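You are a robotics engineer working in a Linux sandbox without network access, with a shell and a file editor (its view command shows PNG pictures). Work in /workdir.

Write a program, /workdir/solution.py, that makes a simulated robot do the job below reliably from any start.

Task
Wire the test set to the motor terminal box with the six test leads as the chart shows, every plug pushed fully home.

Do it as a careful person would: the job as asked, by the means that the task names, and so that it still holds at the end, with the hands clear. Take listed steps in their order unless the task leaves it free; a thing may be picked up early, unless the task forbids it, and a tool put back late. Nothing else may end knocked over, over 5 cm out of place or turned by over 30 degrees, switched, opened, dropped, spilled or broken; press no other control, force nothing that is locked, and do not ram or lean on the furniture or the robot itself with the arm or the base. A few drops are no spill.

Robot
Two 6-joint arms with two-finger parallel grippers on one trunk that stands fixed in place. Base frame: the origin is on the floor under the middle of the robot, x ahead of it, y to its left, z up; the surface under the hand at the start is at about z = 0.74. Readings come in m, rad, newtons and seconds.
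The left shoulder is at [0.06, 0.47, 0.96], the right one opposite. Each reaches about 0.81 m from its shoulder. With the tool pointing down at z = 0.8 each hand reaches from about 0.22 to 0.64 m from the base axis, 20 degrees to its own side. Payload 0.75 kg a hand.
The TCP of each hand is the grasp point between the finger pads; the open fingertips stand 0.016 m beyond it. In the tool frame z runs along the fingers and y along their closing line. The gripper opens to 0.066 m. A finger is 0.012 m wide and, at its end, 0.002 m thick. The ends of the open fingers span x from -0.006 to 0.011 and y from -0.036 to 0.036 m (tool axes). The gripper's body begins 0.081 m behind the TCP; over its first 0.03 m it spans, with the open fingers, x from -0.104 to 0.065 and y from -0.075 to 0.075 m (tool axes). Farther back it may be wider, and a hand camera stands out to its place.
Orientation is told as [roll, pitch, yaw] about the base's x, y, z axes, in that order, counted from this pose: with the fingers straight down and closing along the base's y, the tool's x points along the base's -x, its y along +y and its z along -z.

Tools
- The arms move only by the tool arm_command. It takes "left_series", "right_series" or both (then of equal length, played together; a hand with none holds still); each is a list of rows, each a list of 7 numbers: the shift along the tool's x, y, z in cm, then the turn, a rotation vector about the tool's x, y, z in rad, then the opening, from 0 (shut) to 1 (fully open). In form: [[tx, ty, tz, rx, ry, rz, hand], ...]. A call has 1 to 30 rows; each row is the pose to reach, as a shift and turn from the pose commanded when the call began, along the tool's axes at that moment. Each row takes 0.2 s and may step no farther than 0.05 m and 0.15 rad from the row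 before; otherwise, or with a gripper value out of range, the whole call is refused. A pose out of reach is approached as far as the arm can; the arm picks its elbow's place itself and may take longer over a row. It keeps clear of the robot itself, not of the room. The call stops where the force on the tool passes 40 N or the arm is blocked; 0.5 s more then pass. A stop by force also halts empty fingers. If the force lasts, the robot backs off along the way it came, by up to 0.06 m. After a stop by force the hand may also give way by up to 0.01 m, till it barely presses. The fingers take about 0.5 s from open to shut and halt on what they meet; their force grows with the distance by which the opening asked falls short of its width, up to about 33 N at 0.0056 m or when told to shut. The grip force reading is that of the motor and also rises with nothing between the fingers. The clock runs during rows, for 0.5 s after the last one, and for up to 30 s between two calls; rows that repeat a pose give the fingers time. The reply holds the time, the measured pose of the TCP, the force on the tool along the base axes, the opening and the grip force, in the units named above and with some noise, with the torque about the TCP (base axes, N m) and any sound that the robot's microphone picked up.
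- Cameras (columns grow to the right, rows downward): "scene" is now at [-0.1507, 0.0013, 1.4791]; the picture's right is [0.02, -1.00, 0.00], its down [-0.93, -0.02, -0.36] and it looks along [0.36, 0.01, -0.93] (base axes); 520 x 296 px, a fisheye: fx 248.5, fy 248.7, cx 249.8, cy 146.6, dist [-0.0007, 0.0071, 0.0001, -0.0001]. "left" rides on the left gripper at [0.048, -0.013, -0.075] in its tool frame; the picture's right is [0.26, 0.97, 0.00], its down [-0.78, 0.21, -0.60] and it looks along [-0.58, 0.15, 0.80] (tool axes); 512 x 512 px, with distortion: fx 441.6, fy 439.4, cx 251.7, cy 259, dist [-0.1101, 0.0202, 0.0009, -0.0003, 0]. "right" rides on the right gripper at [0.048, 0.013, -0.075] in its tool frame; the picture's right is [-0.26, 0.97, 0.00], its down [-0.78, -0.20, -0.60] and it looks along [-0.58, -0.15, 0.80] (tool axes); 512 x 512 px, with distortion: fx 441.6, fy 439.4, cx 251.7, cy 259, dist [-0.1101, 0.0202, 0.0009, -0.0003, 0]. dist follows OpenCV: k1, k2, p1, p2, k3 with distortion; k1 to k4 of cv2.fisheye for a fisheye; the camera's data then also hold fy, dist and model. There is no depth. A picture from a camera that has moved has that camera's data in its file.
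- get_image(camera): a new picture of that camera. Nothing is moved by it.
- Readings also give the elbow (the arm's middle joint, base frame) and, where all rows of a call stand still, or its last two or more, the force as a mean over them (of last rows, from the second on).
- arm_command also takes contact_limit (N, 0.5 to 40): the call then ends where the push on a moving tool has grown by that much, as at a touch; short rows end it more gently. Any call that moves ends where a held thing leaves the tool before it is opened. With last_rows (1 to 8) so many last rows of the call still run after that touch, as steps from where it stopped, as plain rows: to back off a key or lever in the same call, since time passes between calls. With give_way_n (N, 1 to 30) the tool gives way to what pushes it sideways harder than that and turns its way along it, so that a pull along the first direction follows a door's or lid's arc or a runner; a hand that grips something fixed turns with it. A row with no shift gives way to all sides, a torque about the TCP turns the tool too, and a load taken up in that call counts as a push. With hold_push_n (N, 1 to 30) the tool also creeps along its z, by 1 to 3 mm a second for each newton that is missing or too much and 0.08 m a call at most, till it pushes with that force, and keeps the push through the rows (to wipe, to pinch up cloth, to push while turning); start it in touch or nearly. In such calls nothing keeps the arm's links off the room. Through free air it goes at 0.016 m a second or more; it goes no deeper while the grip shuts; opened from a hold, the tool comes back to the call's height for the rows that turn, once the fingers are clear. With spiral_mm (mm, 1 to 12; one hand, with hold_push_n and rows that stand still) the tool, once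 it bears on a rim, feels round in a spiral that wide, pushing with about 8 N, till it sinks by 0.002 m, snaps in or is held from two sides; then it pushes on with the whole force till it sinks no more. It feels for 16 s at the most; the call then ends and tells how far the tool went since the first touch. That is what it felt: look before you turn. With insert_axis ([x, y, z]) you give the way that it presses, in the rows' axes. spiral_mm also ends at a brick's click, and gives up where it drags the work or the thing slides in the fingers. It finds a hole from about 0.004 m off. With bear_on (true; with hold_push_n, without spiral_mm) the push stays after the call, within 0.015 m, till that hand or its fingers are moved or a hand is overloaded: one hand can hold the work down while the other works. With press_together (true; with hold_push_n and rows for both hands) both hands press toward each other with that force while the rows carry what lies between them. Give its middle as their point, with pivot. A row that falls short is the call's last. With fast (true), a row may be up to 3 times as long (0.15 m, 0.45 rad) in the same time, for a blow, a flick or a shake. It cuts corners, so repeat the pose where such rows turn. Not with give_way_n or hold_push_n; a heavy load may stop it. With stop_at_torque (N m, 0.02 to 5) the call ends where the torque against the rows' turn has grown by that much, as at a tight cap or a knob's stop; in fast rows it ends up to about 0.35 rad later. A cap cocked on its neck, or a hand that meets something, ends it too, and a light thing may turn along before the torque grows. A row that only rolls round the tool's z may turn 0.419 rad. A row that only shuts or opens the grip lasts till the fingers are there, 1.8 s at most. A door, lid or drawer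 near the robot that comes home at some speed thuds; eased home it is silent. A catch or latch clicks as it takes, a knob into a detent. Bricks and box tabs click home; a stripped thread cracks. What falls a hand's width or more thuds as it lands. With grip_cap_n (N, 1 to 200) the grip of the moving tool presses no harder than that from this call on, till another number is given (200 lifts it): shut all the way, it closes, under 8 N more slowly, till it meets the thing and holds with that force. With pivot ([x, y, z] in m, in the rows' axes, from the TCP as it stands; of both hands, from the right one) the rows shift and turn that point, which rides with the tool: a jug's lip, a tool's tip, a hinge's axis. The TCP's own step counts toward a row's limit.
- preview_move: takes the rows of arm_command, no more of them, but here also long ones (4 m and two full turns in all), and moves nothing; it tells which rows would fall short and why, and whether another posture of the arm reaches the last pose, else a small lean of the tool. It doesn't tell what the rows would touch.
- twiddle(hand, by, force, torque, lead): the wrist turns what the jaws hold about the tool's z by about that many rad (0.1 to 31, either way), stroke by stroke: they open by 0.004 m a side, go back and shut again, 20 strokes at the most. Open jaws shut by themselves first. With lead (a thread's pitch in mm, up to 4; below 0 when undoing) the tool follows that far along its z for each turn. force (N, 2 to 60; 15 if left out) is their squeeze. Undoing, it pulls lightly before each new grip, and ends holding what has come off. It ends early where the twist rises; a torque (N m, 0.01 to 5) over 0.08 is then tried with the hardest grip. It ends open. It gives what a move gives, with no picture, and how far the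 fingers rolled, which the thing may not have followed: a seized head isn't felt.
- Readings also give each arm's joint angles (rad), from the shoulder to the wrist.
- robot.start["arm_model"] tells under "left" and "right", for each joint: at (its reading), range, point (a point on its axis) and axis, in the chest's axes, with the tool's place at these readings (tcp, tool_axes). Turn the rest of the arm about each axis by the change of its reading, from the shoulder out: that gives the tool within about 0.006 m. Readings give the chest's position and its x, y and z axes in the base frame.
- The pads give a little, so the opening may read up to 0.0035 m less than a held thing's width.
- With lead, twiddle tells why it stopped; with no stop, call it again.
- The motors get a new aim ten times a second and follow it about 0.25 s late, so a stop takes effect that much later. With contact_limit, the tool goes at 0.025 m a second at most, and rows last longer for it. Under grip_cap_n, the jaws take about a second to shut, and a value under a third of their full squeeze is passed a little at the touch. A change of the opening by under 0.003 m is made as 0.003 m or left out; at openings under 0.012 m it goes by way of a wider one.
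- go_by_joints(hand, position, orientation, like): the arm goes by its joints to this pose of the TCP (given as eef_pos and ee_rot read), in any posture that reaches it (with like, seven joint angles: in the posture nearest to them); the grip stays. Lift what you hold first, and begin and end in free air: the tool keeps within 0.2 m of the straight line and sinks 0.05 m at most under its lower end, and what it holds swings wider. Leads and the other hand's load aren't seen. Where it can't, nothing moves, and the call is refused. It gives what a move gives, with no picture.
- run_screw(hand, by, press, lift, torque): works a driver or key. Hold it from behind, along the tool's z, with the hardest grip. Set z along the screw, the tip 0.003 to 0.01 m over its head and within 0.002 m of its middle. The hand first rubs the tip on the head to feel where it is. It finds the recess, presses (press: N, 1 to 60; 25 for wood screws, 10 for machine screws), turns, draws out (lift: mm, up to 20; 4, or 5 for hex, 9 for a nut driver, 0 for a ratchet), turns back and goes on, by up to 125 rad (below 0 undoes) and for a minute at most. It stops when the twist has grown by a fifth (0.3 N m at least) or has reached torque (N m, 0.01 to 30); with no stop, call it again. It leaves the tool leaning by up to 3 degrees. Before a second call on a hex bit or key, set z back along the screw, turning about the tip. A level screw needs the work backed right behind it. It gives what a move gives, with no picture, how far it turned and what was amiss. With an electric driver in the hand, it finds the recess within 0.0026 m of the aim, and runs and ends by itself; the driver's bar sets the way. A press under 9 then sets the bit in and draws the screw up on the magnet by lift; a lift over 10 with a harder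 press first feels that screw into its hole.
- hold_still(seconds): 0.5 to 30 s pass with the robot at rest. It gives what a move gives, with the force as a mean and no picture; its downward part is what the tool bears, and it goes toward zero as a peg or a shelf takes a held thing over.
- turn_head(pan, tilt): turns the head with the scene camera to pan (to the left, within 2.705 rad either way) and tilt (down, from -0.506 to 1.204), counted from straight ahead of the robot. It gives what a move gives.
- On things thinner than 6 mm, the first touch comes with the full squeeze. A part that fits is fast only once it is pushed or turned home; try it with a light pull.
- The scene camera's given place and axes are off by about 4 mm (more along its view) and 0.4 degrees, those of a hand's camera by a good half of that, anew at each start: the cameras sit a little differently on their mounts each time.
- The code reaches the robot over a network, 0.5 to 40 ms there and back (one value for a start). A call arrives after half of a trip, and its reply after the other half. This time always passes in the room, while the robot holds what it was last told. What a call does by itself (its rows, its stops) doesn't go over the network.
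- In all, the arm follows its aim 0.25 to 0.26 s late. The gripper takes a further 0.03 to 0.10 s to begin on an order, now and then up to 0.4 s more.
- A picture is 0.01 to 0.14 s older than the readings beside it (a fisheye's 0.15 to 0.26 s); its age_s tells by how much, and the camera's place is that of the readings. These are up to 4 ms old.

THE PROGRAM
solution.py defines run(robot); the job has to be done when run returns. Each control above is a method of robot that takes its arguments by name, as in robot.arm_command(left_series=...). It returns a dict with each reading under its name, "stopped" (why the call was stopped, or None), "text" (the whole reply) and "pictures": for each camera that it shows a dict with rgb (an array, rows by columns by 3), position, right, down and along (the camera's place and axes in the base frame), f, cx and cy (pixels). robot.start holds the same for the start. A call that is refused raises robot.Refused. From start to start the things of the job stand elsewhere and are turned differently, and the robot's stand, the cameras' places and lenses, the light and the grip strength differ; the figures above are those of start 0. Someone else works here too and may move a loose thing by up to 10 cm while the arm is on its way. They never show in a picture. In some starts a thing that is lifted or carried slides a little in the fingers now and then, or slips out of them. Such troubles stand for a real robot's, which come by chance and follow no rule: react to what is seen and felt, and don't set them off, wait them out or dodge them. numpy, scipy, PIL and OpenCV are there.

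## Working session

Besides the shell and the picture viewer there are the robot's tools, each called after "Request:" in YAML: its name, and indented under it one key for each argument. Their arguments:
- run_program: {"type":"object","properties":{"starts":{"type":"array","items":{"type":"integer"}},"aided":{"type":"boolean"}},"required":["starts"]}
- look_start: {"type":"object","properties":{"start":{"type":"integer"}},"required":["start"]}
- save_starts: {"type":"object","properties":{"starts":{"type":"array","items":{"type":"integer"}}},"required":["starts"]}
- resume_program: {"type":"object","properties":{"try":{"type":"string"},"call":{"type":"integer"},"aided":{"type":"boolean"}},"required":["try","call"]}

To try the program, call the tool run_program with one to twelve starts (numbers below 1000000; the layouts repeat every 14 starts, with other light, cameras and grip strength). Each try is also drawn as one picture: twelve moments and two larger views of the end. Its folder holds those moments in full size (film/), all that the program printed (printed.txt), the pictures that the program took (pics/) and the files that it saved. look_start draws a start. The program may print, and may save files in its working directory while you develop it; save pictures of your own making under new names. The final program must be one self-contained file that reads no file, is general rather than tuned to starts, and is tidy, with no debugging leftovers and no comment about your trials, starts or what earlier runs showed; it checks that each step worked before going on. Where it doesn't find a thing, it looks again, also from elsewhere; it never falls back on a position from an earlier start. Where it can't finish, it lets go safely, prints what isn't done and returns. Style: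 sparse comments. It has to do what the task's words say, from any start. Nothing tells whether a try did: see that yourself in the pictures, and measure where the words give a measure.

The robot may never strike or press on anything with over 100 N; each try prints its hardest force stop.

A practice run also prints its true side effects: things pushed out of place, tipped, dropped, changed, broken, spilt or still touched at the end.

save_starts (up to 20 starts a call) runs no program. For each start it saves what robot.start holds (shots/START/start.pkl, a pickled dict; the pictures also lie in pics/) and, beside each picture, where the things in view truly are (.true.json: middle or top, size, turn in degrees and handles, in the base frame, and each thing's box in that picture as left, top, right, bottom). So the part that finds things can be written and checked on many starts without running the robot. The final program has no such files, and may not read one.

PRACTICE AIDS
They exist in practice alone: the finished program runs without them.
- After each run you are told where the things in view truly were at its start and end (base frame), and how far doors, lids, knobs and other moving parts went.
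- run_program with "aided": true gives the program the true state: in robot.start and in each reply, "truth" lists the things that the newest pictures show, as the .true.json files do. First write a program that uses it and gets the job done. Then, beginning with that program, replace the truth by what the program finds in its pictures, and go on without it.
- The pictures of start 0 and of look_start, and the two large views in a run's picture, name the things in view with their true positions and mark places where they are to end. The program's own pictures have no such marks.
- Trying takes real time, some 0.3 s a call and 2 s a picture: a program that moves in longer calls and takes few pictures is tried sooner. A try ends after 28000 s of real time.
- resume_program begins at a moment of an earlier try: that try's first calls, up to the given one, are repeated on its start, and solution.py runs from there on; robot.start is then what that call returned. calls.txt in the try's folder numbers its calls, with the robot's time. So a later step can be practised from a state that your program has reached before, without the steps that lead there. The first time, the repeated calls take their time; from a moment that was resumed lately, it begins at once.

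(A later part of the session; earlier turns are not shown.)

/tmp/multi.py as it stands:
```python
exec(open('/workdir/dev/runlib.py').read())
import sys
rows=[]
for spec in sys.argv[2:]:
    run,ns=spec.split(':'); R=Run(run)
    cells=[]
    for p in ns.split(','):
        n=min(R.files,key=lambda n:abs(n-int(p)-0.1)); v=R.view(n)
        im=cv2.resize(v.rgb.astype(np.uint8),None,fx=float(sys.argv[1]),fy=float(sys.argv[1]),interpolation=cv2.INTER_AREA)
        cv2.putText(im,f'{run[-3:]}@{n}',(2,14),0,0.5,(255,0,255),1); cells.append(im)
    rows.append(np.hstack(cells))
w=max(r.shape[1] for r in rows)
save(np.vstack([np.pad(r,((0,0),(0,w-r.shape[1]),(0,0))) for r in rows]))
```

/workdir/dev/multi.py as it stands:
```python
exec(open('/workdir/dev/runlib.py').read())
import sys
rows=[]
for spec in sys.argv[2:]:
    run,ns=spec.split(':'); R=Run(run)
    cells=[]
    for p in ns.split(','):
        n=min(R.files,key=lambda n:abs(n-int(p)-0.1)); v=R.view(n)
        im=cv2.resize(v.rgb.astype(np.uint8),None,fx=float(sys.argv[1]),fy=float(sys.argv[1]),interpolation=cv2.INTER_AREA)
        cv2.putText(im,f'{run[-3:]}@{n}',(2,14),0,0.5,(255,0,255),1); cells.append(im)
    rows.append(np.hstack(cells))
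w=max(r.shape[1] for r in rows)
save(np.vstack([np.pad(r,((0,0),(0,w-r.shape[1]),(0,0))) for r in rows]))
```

Request:
run_program:
  starts: [209,222,223,246,203,55,65,237,251,204,217,258]

```text
start 209: the program ran to its end; ended at 1239 s after 966 calls; force stops 0; side effects: none; picture: runs/030_start209/film.png
truly, at the start (base frame, m): blue test lead middle [0.362, 0.439, 0.743]; blue plug middle [0.493, 0.491, 0.746], turned -82.0 degrees; blue plug middle [0.502, 0.423, 0.746], turned -82.0 degrees; white test lead middle [0.372, 0.287, 0.747]; white plug middle [0.499, 0.332, 0.746], turned -83.0 degrees; white plug middle [0.508, 0.265, 0.746], turned -83.0 degrees; red test lead middle [0.29, 0.233, 0.743]; black test lead middle [0.277, -0.015, 0.744]; black plug middle [0.38, 0.073, 0.746], turned -63.0 degrees; black plug middle [0.411, 0.014, 0.746], turned -66.0 degrees; yellow test lead middle [0.278, -0.07, 0.744]; yellow plug middle [0.417, -0.053, 0.746], turned -93.0 degrees; yellow plug middle [0.411, -0.12, 0.746], turned -104.0 degrees; green test lead middle [0.359, -0.13, 0.743]; green plug middle [0.496, -0.136, 0.746], turned -109.0 degrees; green plug middle [0.476, -0.201, 0.746], turned -109.0 degrees
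truly, at the end (base frame, m): blue test lead middle [0.417, 0.102, 0.776]; blue plug middle [0.527, -0.054, 0.795], turned -91.0 degrees; white test lead middle [0.422, 0.025, 0.778]; red test lead middle [0.417, 0.177, 0.773]; red plug middle [0.527, 0.022, 0.795], turned -90.0 degrees; black test lead middle [0.409, 0.029, 0.766]; black plug middle [0.527, 0.14, 0.795], turned -90.0 degrees; black plug middle [0.526, -0.092, 0.795], turned -90.0 degrees; yellow test lead middle [0.404, 0.176, 0.765]; yellow plug middle [0.526, 0.06, 0.795], turned -90.0 degrees; green test lead middle [0.408, 0.097, 0.768]; green plug middle [0.527, -0.016, 0.795], turned -90.0 degrees

start 222: the program ran to its end; ended at 1203 s after 960 calls; force stops 0; side effects: none; picture: runs/030_start222/film.png
truly, at the start (base frame, m): blue test lead middle [0.385, 0.406, 0.743]; blue plug middle [0.521, 0.366, 0.746], turned -121.0 degrees; blue plug middle [0.486, 0.307, 0.746], turned -121.0 degrees; white test lead middle [0.303, 0.147, 0.743]; white plug middle [0.396, 0.248, 0.746], turned -57.0 degrees; white plug middle [0.433, 0.191, 0.746], turned -57.0 degrees; red test lead middle [0.337, 0.006, 0.743]; red plug middle [0.463, 0.069, 0.746], turned -77.0 degrees; red plug middle [0.478, 0.003, 0.746], turned -77.0 degrees; black test lead middle [0.348, -0.154, 0.743]; black plug middle [0.456, -0.07, 0.746], turned -66.0 degrees; black plug middle [0.482, -0.133, 0.746], turned -67.0 degrees; yellow test lead middle [0.289, -0.258, 0.743]; yellow plug middle [0.415, -0.215, 0.746], turned -84.0 degrees; yellow plug middle [0.436, -0.273, 0.746], turned -85.0 degrees; green test lead middle [0.39, -0.43, 0.743]
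truly, at the end (base frame, m): blue test lead middle [0.418, 0.001, 0.771]; white test lead middle [0.425, -0.075, 0.771]; white plug middle [0.527, 0.078, 0.795], turned -90.0 degrees; white plug middle [0.527, -0.23, 0.795], turned -90.0 degrees; red test lead middle [0.421, 0.075, 0.768]; red plug middle [0.527, -0.078, 0.795], turned -90.0 degrees; black test lead middle [0.416, -0.077, 0.759]; black plug middle [0.527, -0.192, 0.795], turned -90.0 degrees; yellow test lead middle [0.404, 0.075, 0.766]; yellow plug middle [0.527, -0.04, 0.795], turned -90.0 degrees; green test lead middle [0.408, -0.002, 0.769]; green plug middle [0.527, 0.116, 0.795], turned -90.0 degrees; green plug middle [0.527, -0.116, 0.795], turned -90.0 degrees

start 223: the program ran to its end; ended at 1133 s after 910 calls; force stops 0; side effects: none; picture: runs/030_start223/film.png
truly, at the start (base frame, m): blue test lead middle [0.362, 0.439, 0.743]; blue plug middle [0.493, 0.491, 0.746], turned -82.0 degrees; blue plug middle [0.502, 0.423, 0.746], turned -82.0 degrees; white test lead middle [0.372, 0.287, 0.747]; white plug middle [0.499, 0.332, 0.746], turned -83.0 degrees; red test lead middle [0.29, 0.233, 0.743]; red plug middle [0.431, 0.242, 0.746], turned -100.0 degrees; red plug middle [0.419, 0.175, 0.746], turned -100.0 degrees; black test lead middle [0.277, -0.015, 0.744]; black plug middle [0.38, 0.073, 0.746], turned -63.0 degrees; black plug middle [0.411, 0.014, 0.746], turned -66.0 degrees; yellow test lead middle [0.278, -0.07, 0.744]; yellow plug middle [0.417, -0.053, 0.746], turned -93.0 degrees; yellow plug middle [0.411, -0.12, 0.746], turned -104.0 degrees; green test lead middle [0.359, -0.13, 0.743]; green plug middle [0.496,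 -0.136, 0.746], turned -109.0 degrees
truly, at the end (base frame, m): blue test lead middle [0.417, 0.1, 0.775]; blue plug middle [0.527, -0.054, 0.795], turned -90.0 degrees; white test lead middle [0.423, 0.025, 0.777]; red test lead middle [0.418, 0.177, 0.772]; red plug middle [0.527, 0.022, 0.795], turned -90.0 degrees; black test lead middle [0.41, 0.026, 0.765]; black plug middle [0.527, 0.14, 0.795], turned -90.0 degrees; black plug middle [0.527, -0.092, 0.795], turned -90.0 degrees; yellow test lead middle [0.405, 0.176, 0.765]; yellow plug middle [0.527, 0.06, 0.795], turned -90.0 degrees; green test lead middle [0.409, 0.096, 0.768]; green plug middle [0.527, -0.016, 0.795], turned -90.0 degrees

start 246: the program ran to its end; ended at 1000 s after 808 calls; force stops 0; side effects: none; picture: runs/030_start246/film.png
truly, at the start (base frame, m): blue test lead middle [0.327, 0.303, 0.743]; blue plug middle [0.463, 0.342, 0.746], turned -88.0 degrees; blue plug middle [0.466, 0.274, 0.746], turned -88.0 degrees; white test lead middle [0.314, 0.045, 0.743]; white plug middle [0.446, 0.083, 0.746], turned -88.0 degrees; white plug middle [0.448, 0.015, 0.746], turned -88.0 degrees; red test lead middle [0.346, 0.01, 0.743]; red plug middle [0.482, 0.049, 0.746], turned -89.0 degrees; red plug middle [0.484, -0.019, 0.746], turned -89.0 degrees; black test lead middle [0.31, -0.113, 0.743]; black plug middle [0.445, -0.095, 0.746], turned -97.0 degrees; black plug middle [0.437, -0.162, 0.746], turned -97.0 degrees; yellow test lead middle [0.263, -0.321, 0.743]; yellow plug middle [0.361, -0.221, 0.746], turned -58.0 degrees; yellow plug middle [0.389, -0.266, 0.746], turned -51.0 degrees; green test lead middle [0.381, -0.379, 0.743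]
truly, at the end (base frame, m): blue test lead middle [0.418, -0.05, 0.772]; blue plug middle [0.527, 0.104, 0.795], turned -90.0 degrees; white test lead middle [0.425, -0.126, 0.768]; white plug middle [0.527, 0.028, 0.795], turned -89.0 degrees; white plug middle [0.527, -0.28, 0.795], turned -91.0 degrees; red test lead middle [0.419, 0.029, 0.766]; black test lead middle [0.409, -0.124, 0.766]; black plug middle [0.527, -0.01, 0.795], turned -90.0 degrees; yellow test lead middle [0.404, 0.024, 0.767]; yellow plug middle [0.527, -0.09, 0.795], turned -90.0 degrees; green test lead middle [0.408, -0.053, 0.77]; green plug middle [0.527, 0.066, 0.795], turned -90.0 degrees

start 203: the program ran to its end; ended at 1190 s after 935 calls; force stops 0; side effects: none; picture: runs/030_start203/film.png
truly, at the start (base frame, m): blue test lead middle [0.437, 0.295, 0.744]; blue plug middle [0.582, 0.286, 0.746], turned -71.0 degrees; white test lead middle [0.379, 0.271, 0.743]; white plug middle [0.512, 0.239, 0.746], turned -118.0 degrees; white plug middle [0.48, 0.178, 0.746], turned -118.0 degrees; red test lead middle [0.352, -0.011, 0.742]; red plug middle [0.464, 0.046, 0.746], turned -60.0 degrees; red plug middle [0.498, -0.013, 0.746], turned -60.0 degrees; black test lead middle [0.285, -0.136, 0.745]; black plug middle [0.408, -0.075, 0.746], turned -78.0 degrees; black plug middle [0.422, -0.141, 0.746], turned -79.0 degrees; yellow test lead middle [0.275, -0.196, 0.743]; yellow plug middle [0.411, -0.23, 0.746], turned -113.0 degrees; yellow plug middle [0.38, -0.292, 0.746], turned -119.0 degrees; green test lead middle [0.446, -0.43, 0.743]; green plug middle [0.566, -0.495, 0.746], turned -104.0 degrees
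truly, at the end (base frame, m): blue test lead middle [0.418, -0.045, 0.774]; blue plug middle [0.527, 0.104, 0.795], turned -90.0 degrees; white test lead middle [0.424, -0.125, 0.773]; white plug middle [0.527, 0.028, 0.795], turned -90.0 degrees; red test lead middle [0.421, 0.032, 0.766]; black test lead middle [0.409, -0.124, 0.764]; black plug middle [0.527, -0.01, 0.795], turned -90.0 degrees; yellow test lead middle [0.404, 0.024, 0.766]; yellow plug middle [0.527, -0.09, 0.795], turned -90.0 degrees; green test lead middle [0.408, -0.04, 0.782]; green plug middle [0.527, 0.066, 0.795], turned -89.0 degrees

start 55: the program ran to its end; ended at 1039 s after 835 calls; force stops 1, the hardest at 40 N; side effects: none; picture: runs/030_start55/film.png
truly, at the start (base frame, m): blue test lead middle [0.362, 0.439, 0.743]; blue plug middle [0.493, 0.491, 0.746], turned -82.0 degrees; blue plug middle [0.502, 0.423, 0.746], turned -82.0 degrees; white test lead middle [0.372, 0.287, 0.747]; white plug middle [0.499, 0.332, 0.746], turned -83.0 degrees; white plug middle [0.508, 0.265, 0.746], turned -83.0 degrees; red test lead middle [0.29, 0.233, 0.743]; red plug middle [0.431, 0.242, 0.746], turned -100.0 degrees; red plug middle [0.419, 0.175, 0.746], turned -100.0 degrees; black test lead middle [0.277, -0.015, 0.744]; black plug middle [0.38, 0.073, 0.746], turned -63.0 degrees; black plug middle [0.411, 0.014, 0.746], turned -66.0 degrees; yellow test lead middle [0.278, -0.07, 0.744]; yellow plug middle [0.417, -0.053, 0.746], turned -93.0 degrees; yellow plug middle [0.411, -0.12, 0.746], turned -104.0 degrees; green test lead middle [0.359, -0.13, 0.743]
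truly, at the end (base frame, m): blue test lead middle [0.416, 0.1, 0.774]; blue plug middle [0.526, -0.054, 0.795], turned -90.0 degrees; white test lead middle [0.422, 0.026, 0.777]; white plug middle [0.527, -0.13, 0.795], turned -90.0 degrees; red test lead middle [0.417, 0.177, 0.771]; red plug middle [0.527, 0.022, 0.795], turned -91.0 degrees; black test lead middle [0.408, 0.027, 0.766]; black plug middle [0.527, 0.14, 0.795], turned -90.0 degrees; black plug middle [0.526, -0.092, 0.795], turned -90.0 degrees; yellow test lead middle [0.405, 0.176, 0.765]; yellow plug middle [0.527, 0.06, 0.795], turned -90.0 degrees; green test lead middle [0.408, 0.095, 0.768]; green plug middle [0.527, -0.016, 0.795], turned -91.0 degrees

start 65: the program ran to its end; ended at 1146 s after 900 calls; force stops 0; side effects: none; picture: runs/030_start65/film.png
truly, at the start (base frame, m): blue test lead middle [0.296, 0.216, 0.743]; blue plug middle [0.401, 0.298, 0.746], turned -73.0 degrees; blue plug middle [0.445, 0.234, 0.747], turned -67.0 degrees; white test lead middle [0.347, 0.195, 0.744]; white plug middle [0.48, 0.162, 0.746], turned -120.0 degrees; white plug middle [0.448, 0.102, 0.746], turned -117.0 degrees; red test lead middle [0.387, 0.039, 0.743]; red plug middle [0.473, -0.073, 0.746], turned -129.0 degrees; black test lead middle [0.279, -0.092, 0.744]; black plug middle [0.411, -0.13, 0.746], turned -120.0 degrees; black plug middle [0.376, -0.189, 0.746], turned -120.0 degrees; yellow test lead middle [0.327, -0.153, 0.743]; yellow plug middle [0.464, -0.189, 0.746], turned -118.0 degrees; yellow plug middle [0.431, -0.249, 0.746], turned -118.0 degrees; green test lead middle [0.364, -0.313, 0.743]; green plug middle [0.497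, -0.28, 0.746], turned -90.0 degrees
truly, at the end (base frame, m): blue test lead middle [0.441, -0.105, 0.784]; blue plug middle [0.527, 0.054, 0.795], turned 90.0 degrees; white test lead middle [0.425, -0.169, 0.773]; white plug middle [0.527, -0.022, 0.795], turned -90.0 degrees; white plug middle [0.527, -0.33, 0.795], turned -91.0 degrees; red test lead middle [0.42, -0.026, 0.765]; red plug middle [0.527, 0.13, 0.795], turned -90.0 degrees; red plug middle [0.527, -0.178, 0.795], turned -90.0 degrees; black test lead middle [0.41, -0.172, 0.763]; black plug middle [0.527, -0.06, 0.795], turned -90.0 degrees; black plug middle [0.527, -0.292, 0.795], turned -90.0 degrees; yellow test lead middle [0.404, -0.028, 0.765]; yellow plug middle [0.527, 0.092, 0.795], turned -90.0 degrees; yellow plug middle [0.527, -0.14, 0.795], turned -90.0 degrees; green test lead middle [0.418, -0.123, 0.772]; green plug middle [0.527, 0.016, 0.795], turned -89.0 degrees

start 237: the program ran to its end; ended at 1274 s after 991 calls; force stops 1, the hardest at 40 N; side effects: none; picture: runs/030_start237/film.png
truly, at the start (base frame, m): blue test lead middle [0.362, 0.439, 0.743]; blue plug middle [0.493, 0.491, 0.746], turned -82.0 degrees; blue plug middle [0.502, 0.423, 0.746], turned -82.0 degrees; white test lead middle [0.372, 0.287, 0.747]; white plug middle [0.499, 0.332, 0.746], turned -83.0 degrees; white plug middle [0.508, 0.265, 0.746], turned -83.0 degrees; red test lead middle [0.29, 0.233, 0.743]; red plug middle [0.431, 0.242, 0.746], turned -100.0 degrees; black test lead middle [0.277, -0.015, 0.744]; black plug middle [0.38, 0.073, 0.746], turned -63.0 degrees; black plug middle [0.411, 0.014, 0.746], turned -66.0 degrees; yellow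 test lead middle [0.278, -0.07, 0.744]; yellow plug middle [0.417, -0.053, 0.746], turned -93.0 degrees; yellow plug middle [0.411, -0.12, 0.746], turned -104.0 degrees; green test lead middle [0.359, -0.13, 0.743]; green plug middle [0.496, -0.136, 0.746], turned -109.0 degrees
truly, at the end (base frame, m): blue test lead middle [0.419, 0.098, 0.768]; blue plug middle [0.527, -0.054, 0.795], turned -90.0 degrees; white test lead middle [0.425, 0.021, 0.774]; red test lead middle [0.42, 0.176, 0.766]; red plug middle [0.527, 0.022, 0.795], turned -90.0 degrees; black test lead middle [0.42, 0.039, 0.76]; black plug middle [0.527, 0.14, 0.795], turned -90.0 degrees; black plug middle [0.527, -0.092, 0.795], turned -90.0 degrees; yellow test lead middle [0.427, 0.142, 0.767]; yellow plug middle [0.527, 0.06, 0.795], turned 89.0 degrees; green test lead middle [0.418, 0.098, 0.764]; green plug middle [0.526, -0.016, 0.795], turned -90.0 degrees

start 251: the program ran to its end; ended at 1139 s after 897 calls; force stops 0; side effects: none; picture: runs/030_start251/film.png
truly, at the start (base frame, m): blue test lead middle [0.362, 0.439, 0.743]; blue plug middle [0.493, 0.491, 0.746], turned -82.0 degrees; blue plug middle [0.502, 0.423, 0.746], turned -82.0 degrees; white test lead middle [0.372, 0.287, 0.747]; white plug middle [0.499, 0.332, 0.746], turned -83.0 degrees; white plug middle [0.508, 0.265, 0.746], turned -83.0 degrees; red test lead middle [0.29, 0.233, 0.743]; red plug middle [0.431, 0.242, 0.746], turned -100.0 degrees; red plug middle [0.419, 0.175, 0.746], turned -100.0 degrees; black test lead middle [0.277, -0.015, 0.744]; black plug middle [0.38, 0.073, 0.746], turned -63.0 degrees; black plug middle [0.411, 0.014, 0.746],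 turned -66.0 degrees; yellow test lead middle [0.278, -0.07, 0.744]; yellow plug middle [0.417, -0.053, 0.746], turned -93.0 degrees; yellow plug middle [0.411, -0.12, 0.746], turned -104.0 degrees; green test lead middle [0.359, -0.13, 0.743]
truly, at the end (base frame, m): blue test lead middle [0.417, 0.1, 0.774]; blue plug middle [0.527, -0.054, 0.795], turned -90.0 degrees; white test lead middle [0.423, 0.025, 0.777]; red test lead middle [0.417, 0.177, 0.771]; red plug middle [0.527, 0.022, 0.795], turned -90.0 degrees; black test lead middle [0.41, 0.027, 0.765]; black plug middle [0.527, 0.14, 0.795], turned -90.0 degrees; black plug middle [0.527, -0.092, 0.795], turned -90.0 degrees; yellow test lead middle [0.404, 0.176, 0.764]; yellow plug middle [0.527, 0.06, 0.795], turned -90.0 degrees; green test lead middle [0.409, 0.095, 0.768]; green plug middle [0.527, -0.016, 0.795], turned -90.0 degrees

start 204: the program ran to its end; ended at 937 s after 735 calls; force stops 0; side effects: none; picture: runs/030_start204/film.png
truly, at the start (base frame, m): blue test lead middle [0.327, 0.303, 0.743]; blue plug middle [0.466, 0.274, 0.746], turned -88.0 degrees; white test lead middle [0.314, 0.045, 0.743]; white plug middle [0.446, 0.083, 0.746], turned -88.0 degrees; white plug middle [0.448, 0.015, 0.746], turned -88.0 degrees; red test lead middle [0.346, 0.01, 0.743]; red plug middle [0.484, -0.019, 0.746], turned -89.0 degrees; black test lead middle [0.31, -0.113, 0.743]; black plug middle [0.445, -0.095, 0.746], turned -97.0 degrees; black plug middle [0.437, -0.162, 0.746], turned -97.0 degrees; yellow test lead middle [0.263, -0.321, 0.743]; yellow plug middle [0.361, -0.221, 0.746], turned -58.0 degrees; yellow plug middle [0.389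, -0.266, 0.746], turned -51.0 degrees; green test lead middle [0.381, -0.379, 0.743]
truly, at the end (base frame, m): blue test lead middle [0.418, -0.05, 0.772]; blue plug middle [0.527, 0.104, 0.795], turned -90.0 degrees; blue plug middle [0.527, -0.204, 0.795], turned -90.0 degrees; white test lead middle [0.426, -0.127, 0.767]; white plug middle [0.527, 0.028, 0.795], turned -89.0 degrees; white plug middle [0.527, -0.28, 0.795], turned -90.0 degrees; red test lead middle [0.42, 0.029, 0.766]; black test lead middle [0.409, -0.124, 0.766]; black plug middle [0.527, -0.01, 0.795], turned -90.0 degrees; black plug middle [0.527, -0.242, 0.795], turned -90.0 degrees; yellow test lead middle [0.404, 0.024, 0.766]; yellow plug middle [0.527, -0.09, 0.795], turned -90.0 degrees; green test lead middle [0.408, -0.053, 0.77]; green plug middle [0.527, 0.066, 0.795], turned -90.0 degrees; green plug middle [0.527, -0.166, 0.795], turned -90.0 degrees

start 217: the program ran to its end; ended at 1245 s after 965 calls; force stops 1, the hardest at 75 N; side effects: none; picture: runs/030_start217/film.png
truly, at the start (base frame, m): blue test lead middle [0.437, 0.295, 0.744]; blue plug middle [0.56, 0.351, 0.746], turned -71.0 degrees; blue plug middle [0.582, 0.286, 0.746], turned -71.0 degrees; white test lead middle [0.379, 0.271, 0.743]; white plug middle [0.512, 0.239, 0.746], turned -118.0 degrees; white plug middle [0.48, 0.178, 0.746], turned -118.0 degrees; red test lead middle [0.352, -0.011, 0.742]; red plug middle [0.464, 0.046, 0.746], turned -60.0 degrees; red plug middle [0.498, -0.013, 0.746], turned -60.0 degrees; black test lead middle [0.285, -0.136, 0.745]; black plug middle [0.408, -0.075, 0.746], turned -78.0 degrees; black plug middle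 [0.422, -0.141, 0.746], turned -79.0 degrees; yellow test lead middle [0.275, -0.196, 0.743]; yellow plug middle [0.411, -0.23, 0.746], turned -113.0 degrees; yellow plug middle [0.38, -0.292, 0.746], turned -119.0 degrees; green test lead middle [0.446, -0.43, 0.743]
truly, at the end (base frame, m): blue test lead middle [0.418, -0.046, 0.772]; blue plug middle [0.527, 0.104, 0.795], turned -90.0 degrees; blue plug middle [0.527, -0.204, 0.795], turned -90.0 degrees; white test lead middle [0.426, -0.125, 0.768]; white plug middle [0.527, 0.028, 0.795], turned -90.0 degrees; red test lead middle [0.42, 0.03, 0.764]; black test lead middle [0.414, -0.124, 0.761]; black plug middle [0.527, -0.01, 0.795], turned -90.0 degrees; yellow test lead middle [0.404, 0.023, 0.765]; yellow plug middle [0.527, -0.09, 0.795], turned -91.0 degrees; green test lead middle [0.425, -0.024, 0.777]; green plug middle [0.527, 0.066, 0.795], turned -90.0 degrees; green plug middle [0.527, -0.166, 0.795], turned -90.0 degrees

start 258: the program ran to its end; ended at 1070 s after 845 calls; force stops 0; side effects: none; picture: runs/030_start258/film.png
truly, at the start (base frame, m): blue test lead middle [0.345, 0.373, 0.743]; blue plug middle [0.486, 0.377, 0.746], turned -102.0 degrees; blue plug middle [0.471, 0.311, 0.746], turned -102.0 degrees; white test lead middle [0.329, 0.166, 0.743]; white plug middle [0.435, 0.25, 0.746], turned -64.0 degrees; white plug middle [0.465, 0.189, 0.746], turned -65.0 degrees; red test lead middle [0.357, 0.066, 0.743]; red plug middle [0.48, 0.137, 0.746], turned -75.0 degrees; red plug middle [0.498, 0.071, 0.746], turned -74.0 degrees; black test lead middle [0.302, 0.036, 0.744]; black plug middle [0.436, 0.008, 0.747], turned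 -110.0 degrees; black plug middle [0.406, -0.053, 0.746], turned -117.0 degrees; yellow test lead middle [0.294, -0.282, 0.743]; yellow plug middle [0.379, -0.169, 0.746], turned -51.0 degrees; yellow plug middle [0.422, -0.222, 0.746], turned -51.0 degrees; green test lead middle [0.402, -0.343, 0.743]
truly, at the end (base frame, m): blue test lead middle [0.418, 0.0, 0.773]; white test lead middle [0.424, -0.075, 0.771]; white plug middle [0.527, 0.078, 0.795], turned -90.0 degrees; red test lead middle [0.42, 0.077, 0.766]; red plug middle [0.527, -0.078, 0.795], turned -90.0 degrees; black test lead middle [0.44, -0.078, 0.774]; yellow test lead middle [0.404, 0.074, 0.766]; yellow plug middle [0.527, -0.04, 0.795], turned -90.0 degrees; green test lead middle [0.409, -0.001, 0.767]; green plug middle [0.527, 0.116, 0.795], turned -90.0 degrees; green plug middle [0.527, -0.116, 0.795], turned -90.0 degrees
```

```bash
cd /workdir; cp -r src /tmp/src_030; python dev/ov.py 030 | sed 's/ c[0-9./]*//g' | cut -c1-800; cat runs/030_*/printed.txt; grep -h "passed its" runs/030_*/log.txt | cut -c1-230; cat runs/030_*/log.txt | grep "] miss" | awk '{print $3}' | sort -n | uniq -c | tr '\n' ';'
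```

```text
55 : yelR BLAl =17.2 BLAr =16.2 whiL whiL yelL YELr =18.1 YELl =17.4 whiL REDl =16.4 REDl =17.5 greR GREr =16.9 GREl =17.1 whiL WHIl STOP@599 =16.4 WHIr =16.2 bluL BLUl =15.8 BLUl =16.0 HOME12

65 : yelR whiL whiL blaR REDl =17.5 REDr =17.7 greR BLAr =17.3 BLAr =17.2 whiL [357 PULL yel] YELl =16.1 YELr =17.0 greR greR <487 green plugannot be taken that way> greR whiL WHIl =16.1 WHIr =18.6 greR GREr =17.5 GREr =17.0 bluL BLUr =17.2 BLUl =17.3 HOME12

203 : whiL REDl =17.8 REDr =17.5 yelR BLAr =17.0 BLAr =16.1 whiL whiL WHIl =15.5 STOP@371 STOP@373 =19.1 WHIr =19.0 yelR YELr =17.7 YELl =17.4 bluL bluL BLUl =17.7 bluL BLUr =17.1 greR greR greR greR GREr =17.5 GREr =18.2 HOME12

204 : blaR REDl =17.5 REDr =17.5 WHIl =16.9 WHIr =17.3 BLAr =16.8 BLAr =17.2 yelR YELr =17.5 YELl =16.9 bluL BLUl =16.8 bluL BLUr =17.5 greR GREr =17.9 GREr =17.2 HOME12

209 : yelR greR BLAl =17.5 BLAr =15.7 whiL whiL yelL YELr =16.5 YELl =17.4 whiL REDl =17.6 REDl =17.3 [463 PULL gre] greR GREr =17.6 GREl =17.7 whiL WHIl =16.7 WHIr <683 white plug sits askew in fingers> whiL WHIr =17.5 bluL bluL BLUl =17.8 bluL BLUr =18.2 HOME12

217 : whiL REDl =16.6 REDr ~16.2 =16.8 yelR BLAr =17.4 BLAr =16.7 whiL whiL WHIl =16.6 WHIr =17.8 yelR YELr =17.6 YELl =17.3 bluL bluL BLUl =16.9 BLUr <672 right hand met something> BLUr =17.4 greR greR greR greR GREr =17.7 GREr STOP@878 <878 right hand met something> GREl <887 green plugannot be taken that way> GREl =17.1 HOME12

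222 : BLAr =17.1 BLAr =17.6 whiL REDl =17.7 REDl <219 red plug is no longer seen in fingers> redL REDr =17.4 whiL WHIl =15.7 WHIr =17.2 yelR YELr =17.6 YELl =17.8 bluL bluL BLUl =17.5 bluL BLUr =17.3 greR greR greR GREr =17.6 greR GREl =17.6 STOP@905 STOP@907 =16.9 HOME11 HOME12

223 : yelR BLAl =16.9 BLAr <127 fingers did notlose on black plug alone> BLAr <139 fingers did notlose on black plug alone> BLAr =17.3 whiL whiL yelL YELr =17.5 YELl =18.2 whiL REDl =18.1 REDl =17.6 greR GREr =17.6 GREl =17.8 whiL WHIl =15.8 WHIr <658 white plug sits askew in fingers> WHIr =16.3 bluL BLUl =17.7 BLUl =17.3 =18.6 HOME11 HOME12

237 : yelR greR BLAl =17.3 BLAr =17.2 whiL whiL yelR YELr =17.4 YELl =16.5 whiL [377 PULL red] REDl =16.4 REDl =17.7 greR <498 fingers did not get down beside green plug> [502 PULL gre] [516 PULL gre] greR GREl STOP@601 ~11.5 =17.7 GREr =16.9 whiL WHIl =17.4 whiL WHIr =17.4 bluL BLUl =16.3 bluL BLUr =17.9 HOME12

246 : blaR REDl =17.0 REDr =16.5 blaR WHIl =16.8 WHIr =17.9 BLAr =17.1 BLAr =17.5 yelR YELr =17.6 YELl =15.5 =17.2 bluL BLUl =17.5 bluL BLUr =17.3 greR GREr =16.9 greR GREl =17.0 HOME12

251 : yelR greR BLAl =16.9 BLAr =17.7 whiL whiL yelL YELr =17.9 YELl =15.7 whiL REDl =16.2 REDl =17.6 [452 PULL gre] greR GREr =17.7 GREl =17.2 whiL WHIl =16.9 WHIr =15.4 =18.8 bluL bluL BLUl =16.6 BLUl =16.8 HOME12

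258 : redL BLAl =15.8 BLAr =17.3 REDl =17.6 redL REDr =17.1 whiL yelR YELr =17.9 YELl =17.2 greR whiL WHIl =16.0 WHIr =16.4 greR greR GREr =17.7 GREl =17.2 bluL BLUl =17.1 bluL BLUr =17.8 HOME12

[878]   mv right [495.2 -29.4 801.1] q [1.0, 0.93, 1.18, -1.02, 0.86, 1.92] lag [-44.8  98.5  32.2] F [0.5 0.3 0.3] op 0.0139 stopped in row 15 (right hand): the force on the tool passed its limit at 75 N (the readings are from af
[601]   mv left [510.9 216.5 808.5] q [0.55, 0.58, 1.65, -0.26, 0.61, 0.87] lag [55.7 32.5 42.8] F [-39.2   6.2  -2.1] op 0.0119 stopped in row 4 (left hand): the force on the tool passed its limit at 40 N (the readings are from a
[599]   mv left [428.  359.7 758.4] q [0.51, 0.49, 2.17, -0.99, 0.55, 2.2] lag [ 5.9 -1.8  6. ] F [-4.9  1.8  3.9] op 0.0119 stopped in row 1 (left hand): the force on the tool passed its limit at 40 N (the readings are from after
     56 0;    768 1;    965 2;    547 3;    275 4;    143 5;     74 6;     30 7;     18 8;     10 9;      8 10;      3 11;      4 12;      1 13;      1 14;      1 17;      1 23;      1 24;
```

```bash
cd /workdir && awk -F'[][]' '$2>=858 && $2<=890' runs/030_start217/log.txt | grep -v "creep\|cand\|track" | cut -c1-330; echo; awk -F'[][]' '$2>=590 && $2<=603' runs/030_start55/log.txt | grep -v "cand\|track" | cut -c1-400; python dev/multi.py 0.7 030_start217:866,870,876,880 030_start217:660,664,670,674
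```

```text
[858]   mv right [ 516.5 -163.7  808. ] q [0.67, 0.7, 1.41, -0.31, 0.79, 0.86] lag [ 29.4 -12.9  22.5] F [-17.   -5.   -0.9] op 0.012  stops so far: 1
[859] push 13 13.11 [-17.   -5.   -0.9]
[860]   mv right [ 521.1 -163.8  807.9] q [0.67, 0.71, 1.39, -0.31, 0.81, 0.85] lag [ 35.3 -20.6  26.7] F [-23.3  -5.7  -3.1] op 0.012  heard: snap stops so far: 1
[861] push 18 17.71 [-23.3  -5.7  -3.1]
[862]   mv right [ 521.  -163.7  808.4] q [0.67, 0.71, 1.38, -0.31, 0.81, 0.84] lag [ 4.6  4.6 13.5] F [-3.6 -2.1  1.6] op 0.012  stops so far: 1
[863]   mv right [ 520.9 -163.1  809.6] q [0.67, 0.71, 1.38, -0.3, 0.82, 0.84] lag [ 4.7  4.  12.3] F [-5.5 -4.2  0.7] op 0.024  stops so far: 1
[864] seat [  0.7  -0.1  -0.  -97.4  -3.9  -2.3] [1. 0. 1.] [1. 0. 1.]
[864] == seated green (1, 2) True 0.01766
[865]   mv right [ 504.6 -163.1  851.3] q [0.69, 0.61, 1.42, -0.29, 0.9, 0.84] lag [ 0.4  4.6 20.4] F [ 8.2  6.4 -2.3] op 0.024  stops so far: 1
[866]   mv right [ 496.9 -163.   866.5] q [0.7, 0.57, 1.42, -0.28, 0.95, 0.83] lag [ 2.6  4.1 21.3] F [ 7.1  5.4 -1.3] op 0.024  stops so far: 1
[867]   mv right [ 291.  -218.7  884.8] q [0.84, 0.12, 2.04, -0.02, 1.01, 0.58] lag [0.9 4.8 8.6] F [ 3.8  4.7 -2. ] op 0.066  stops so far: 1
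[867] miss 3
[868] plugs green [([390.0, -204.0], -51, 0.81)]
[868] == direct green right [ 0.3905 -0.2037] -51 (0, 3)
[869]   mv right [ 372.8 -181.   788. ] q [1.01, 0.66, 1.67, -0.65, 1.14, 2.28] lag [1.5 0.4 4.7] F [0.8 1.1 2.2] op 0.0242  stops so far: 1
[869] miss 2
[870] refit [0.5 0.9 1. ] [1. 1. 1.] 0.6883
[870] hover [ 391.4 -209.3  745.3] -52.24 0.005667
[871]   mv right [ 381.6 -196.4  771. ] q [0.97, 0.69, 1.69, -0.68, 1.09, 2.31] lag [1.6 0.3 3.5] F [0.6 1.6 2.9] op 0.0245  stops so far: 1
[871] miss 0
[872] refit [0.7 1.  1. ] [1. 1. 1.] 0.815
[872] hover [ 392.2 -210.8  745.5] -54.12 0.001687
[873]   mv right [ 386.6 -198.7  759.8] q [0.96, 0.72, 1.68, -0.69, 1.07, 2.33] lag [ 8.  -1.7  1.1] F [-7.  -3.6  9.9] op 0.025  stops so far: 1
[873] landed [-2.4  7.6  3.2]
[874]   mv right [ 386.5 -198.7  760.1] q [0.96, 0.72, 1.68, -0.69, 1.08, 2.33] lag [3.1 5.3 8. ] F [-1.5 -1.1  3.6] op 0.0247  stops so far: 1
[875]   mv right [ 387.1 -198.8  760.9] q [0.96, 0.72, 1.68, -0.69, 1.08, 2.34] lag [2.4 5.4 7.2] F [-0.5 -0.2  3.5] op 0.013  stops so far: 1
[876]   mv right [ 367.5 -164.7  800.9] q [1.04, 0.68, 1.58, -0.62, 1.24, 2.31] lag [-9.3 13.7 14.4] F [ 6.5 -0.2 -4.3] op 0.0137  stops so far: 1
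[876] miss 12
[877] held [  3.    0.1  -3.9  25.4 228.1 -37.5] [0.8485 0.     0.    ] [0.7333 0.     0.    ] [0.79, 0.79, 0.95, 0.94, 0.92, 0.63]
[877] fouled 0
[878]   mv right [495.2 -29.4 801.1] q [1.0, 0.93, 1.18, -1.02, 0.86, 1.92] lag [-44.8  98.5  32.2] F [0.5 0.3 0.3] op 0.0139 stopped in row 15 (right hand): the force on the tool passed its limit at 75 N (the readings are from after the stop); the commanded pose is now the measured one stops so far: 2, the hardest at 75 N stopp
[878] !! setback the right hand met something
[879]   mv right [473.6 -32.3 799.9] q [1.04, 0.89, 1.25, -1.04, 0.88, 1.99] lag [-8.9 16.6 22.6] F [ 7.8  5.2 -4.8] op 0.0139  stops so far: 2, the hardest at 75 N
[879] miss 13
[880]   mv right [469.8 -29.1 800.4] q [1.04, 0.89, 1.25, -1.04, 0.88, 1.99] lag [-5.1 13.4 22.1] F [ 6.2  2.9 -4.2] op 0.0245  stops so far: 2, the hardest at 75 N
[881]   mv right [413.6 -52.1 860.6] q [1.13, 0.67, 1.46, -0.99, 1.01, 2.02] lag [-26.3  33.1  28.4] F [11.   0.3 -9.5] op 0.0252  stops so far: 2, the hardest at 75 N
[882]   mv right [418.7 -18.9 892.8] q [0.9, 0.91, 0.67, -0.0, 1.56, 0.6] lag [ 8.5 -4.7  7.4] F [ -9.7 -11.5  -1. ] op 0.066  stops so far: 2, the hardest at 75 N
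[882] miss 14
[883] plugs green [([485.0, -37.0], -16, 0.94)]
[883] == direct green left [ 0.485  -0.0365] -16 (0, 3)
[884]   mv right [ 281.2 -319.   981.9] q [0.77, -0.45, 2.31, -0.28, 1.04, 0.87] lag [-1.3 -1.7  4.5] F [2.9 3.7 0.9] op 0.066  stops so far: 2, the hardest at 75 N
[884] miss 2
[885]   mv right [ 249.5 -399.6 1048. ] q [0.5, -0.75, 2.27, -0.16, 1.33, 0.5] lag [-0.6  1.1 10.2] F [-0.8  0.3 -3.6] op 0.066  stops so far: 2, the hardest at 75 N
[885] miss 2
[886]   mv left [454.  -19.9 784.1] q [1.01, 0.94, 1.11, -0.58, 0.74, 1.1] lag [ 9.4 -4.7 19.4] F [-6.   8.9  1.9] op 0.0245  stops so far: 2, the hardest at 75 N
[886] miss 8
[887] refit [0.9492 0.     0.    ] [0.7 0.  1. ] 0.67
[887] hover [490.5 -39.3 746.5] -17.38 0.006082
[887] !! setback the green plug cannot be taken that way
[888]   mv left [392.6  -7.8 865.3] q [1.1, 0.67, 1.34, -0.56, 0.83, 1.14] lag [ 5.6 -2.2 25.9] F [ 3.3 -4.9 -1.8] op 0.0245  stops so far: 2, the hardest at 75 N
[889]   mv left [390.  -37.1 900.7] q [1.02, 0.96, 0.57, -0.07, 1.49, 0.72] lag [ 7.2 -0.9 18.4] F [-8.2 13.  -1.5] op 0.0655  stops so far: 2, the hardest at 75 N
[889] miss 3
[890] plugs green [([479.0, -35.0], -14, 0.95)]
[890] == direct green left [ 0.479  -0.0345] -14 (0, 3)

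[590]   mv left [274.6  14.8 888. ] q [1.1, 0.57, 1.3, 0.1, 1.25, 0.88] lag [ 2.1 -5.5 10.7] F [-4.1  8.1 -0.2] op 0.066  stops so far: 1
[590] miss 2
[591] plugs white [([333.0, 18.0], -60, 0.89), ([433.0, 365.0], 38, 0.85)]
[591] == direct white left [0.4335 0.3655] 38 (0, 4)
[592]   mv left [414.3 347.9 792.1] q [0.56, 0.37, 2.2, -0.86, 0.6, 2.07] lag [ 8.  -1.6  5.2] F [-4.4  2.3  2.6] op 0.0244  stops so far: 1
[592] miss 3
[593] refit [0.8 0.6 1. ] [1. 1. 1.] 0.8254
[593] hover [430.  364.9 747.4] 38.76 0.003535
[594]   mv left [419.6 355.3 774.5] q [0.53, 0.43, 2.19, -0.91, 0.57, 2.13] lag [ 8.1 -1.6  4.7] F [-4.4  2.   3.4] op 0.0244  stops so far: 1
[594] miss 1
[595] refit [0.8 0.8 1. ] [1. 1. 1.] 0.8422
[595] hover [430.  364.8 747.1] 38.33 5.94e-05
[596]   mv left [426.8 360.7 757.9] q [0.51, 0.49, 2.17, -0.97, 0.55, 2.17] lag [ 8.  -0.6  3.4] F [-8.   2.   8.3] op 0.0238  stops so far: 1
[596] landed [ 0.4 -1.3 -0.6]
[597]   mv left [427.6 360.1 757.4] q [0.51, 0.49, 2.17, -0.99, 0.55, 2.21] lag [ 1.2  3.1 -2.2] F [-6.1 -1.5 17.3] op 0.0251  stops so far: 1
[597] landed [ 1.2 -1.9 -1.1]
[598]   mv left [427.2 360.3 757.7] q [0.51, 0.49, 2.17, -0.99, 0.55, 2.2] lag [ 6.7 -2.3  6.7] F [-3.3  1.8  2.5] op 0.0244  stops so far: 1
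[598] creep [0. 0. 0. 0. 0. 0.] [-1.2  0.4  1.3 -7.7 -5.   3.6]
[599]   mv left [428.  359.7 758.4] q [0.51, 0.49, 2.17, -0.99, 0.55, 2.2] lag [ 5.9 -1.8  6. ] F [-4.9  1.8  3.9] op 0.0119 stopped in row 1 (left hand): the force on the tool passed its limit at 40 N (the readings are from after the stop); the commanded pose is now the measured one stops so far: 2, the hardest at 40 N stopped in row 1 (left hand): the force on the tool passed its limit at 40 N (
[600]   mv left [387.  331.5 803.1] q [0.65, 0.32, 2.23, -0.79, 0.67, 2.11] lag [ 2.2 -3.4  8.6] F [ 5.  -3.2 -4.9] op 0.0119  stops so far: 2, the hardest at 40 N
[600] miss 1
[601] held [ 1.5  0.  -0.7 -3.4  7.7 13.6] [1. 1. 1.] [0.7 1.  1. ] [0.71, 0.64, 0.66]
[601] fouled 0.007663
[602]   mv left [454.3 181.6 818.8] q [0.74, 0.48, 1.85, -0.64, 0.53, 1.37] lag [ 7.3 -4.4  9.8] F [-4.9  4.2  2.5] op 0.0119  stops so far: 2, the hardest at 40 N
[602] miss 1
[603] held [ 0.0032  0.0012  0.0082 -0.0288  0.162   0.0036] [1. 1. 1.] [0.7 1.  1. ] [0.7, 0.63, 0.62, 0.74]
[603] tip [-45.3   1.   10.8] [-4.9  4.2  2.5] True
```

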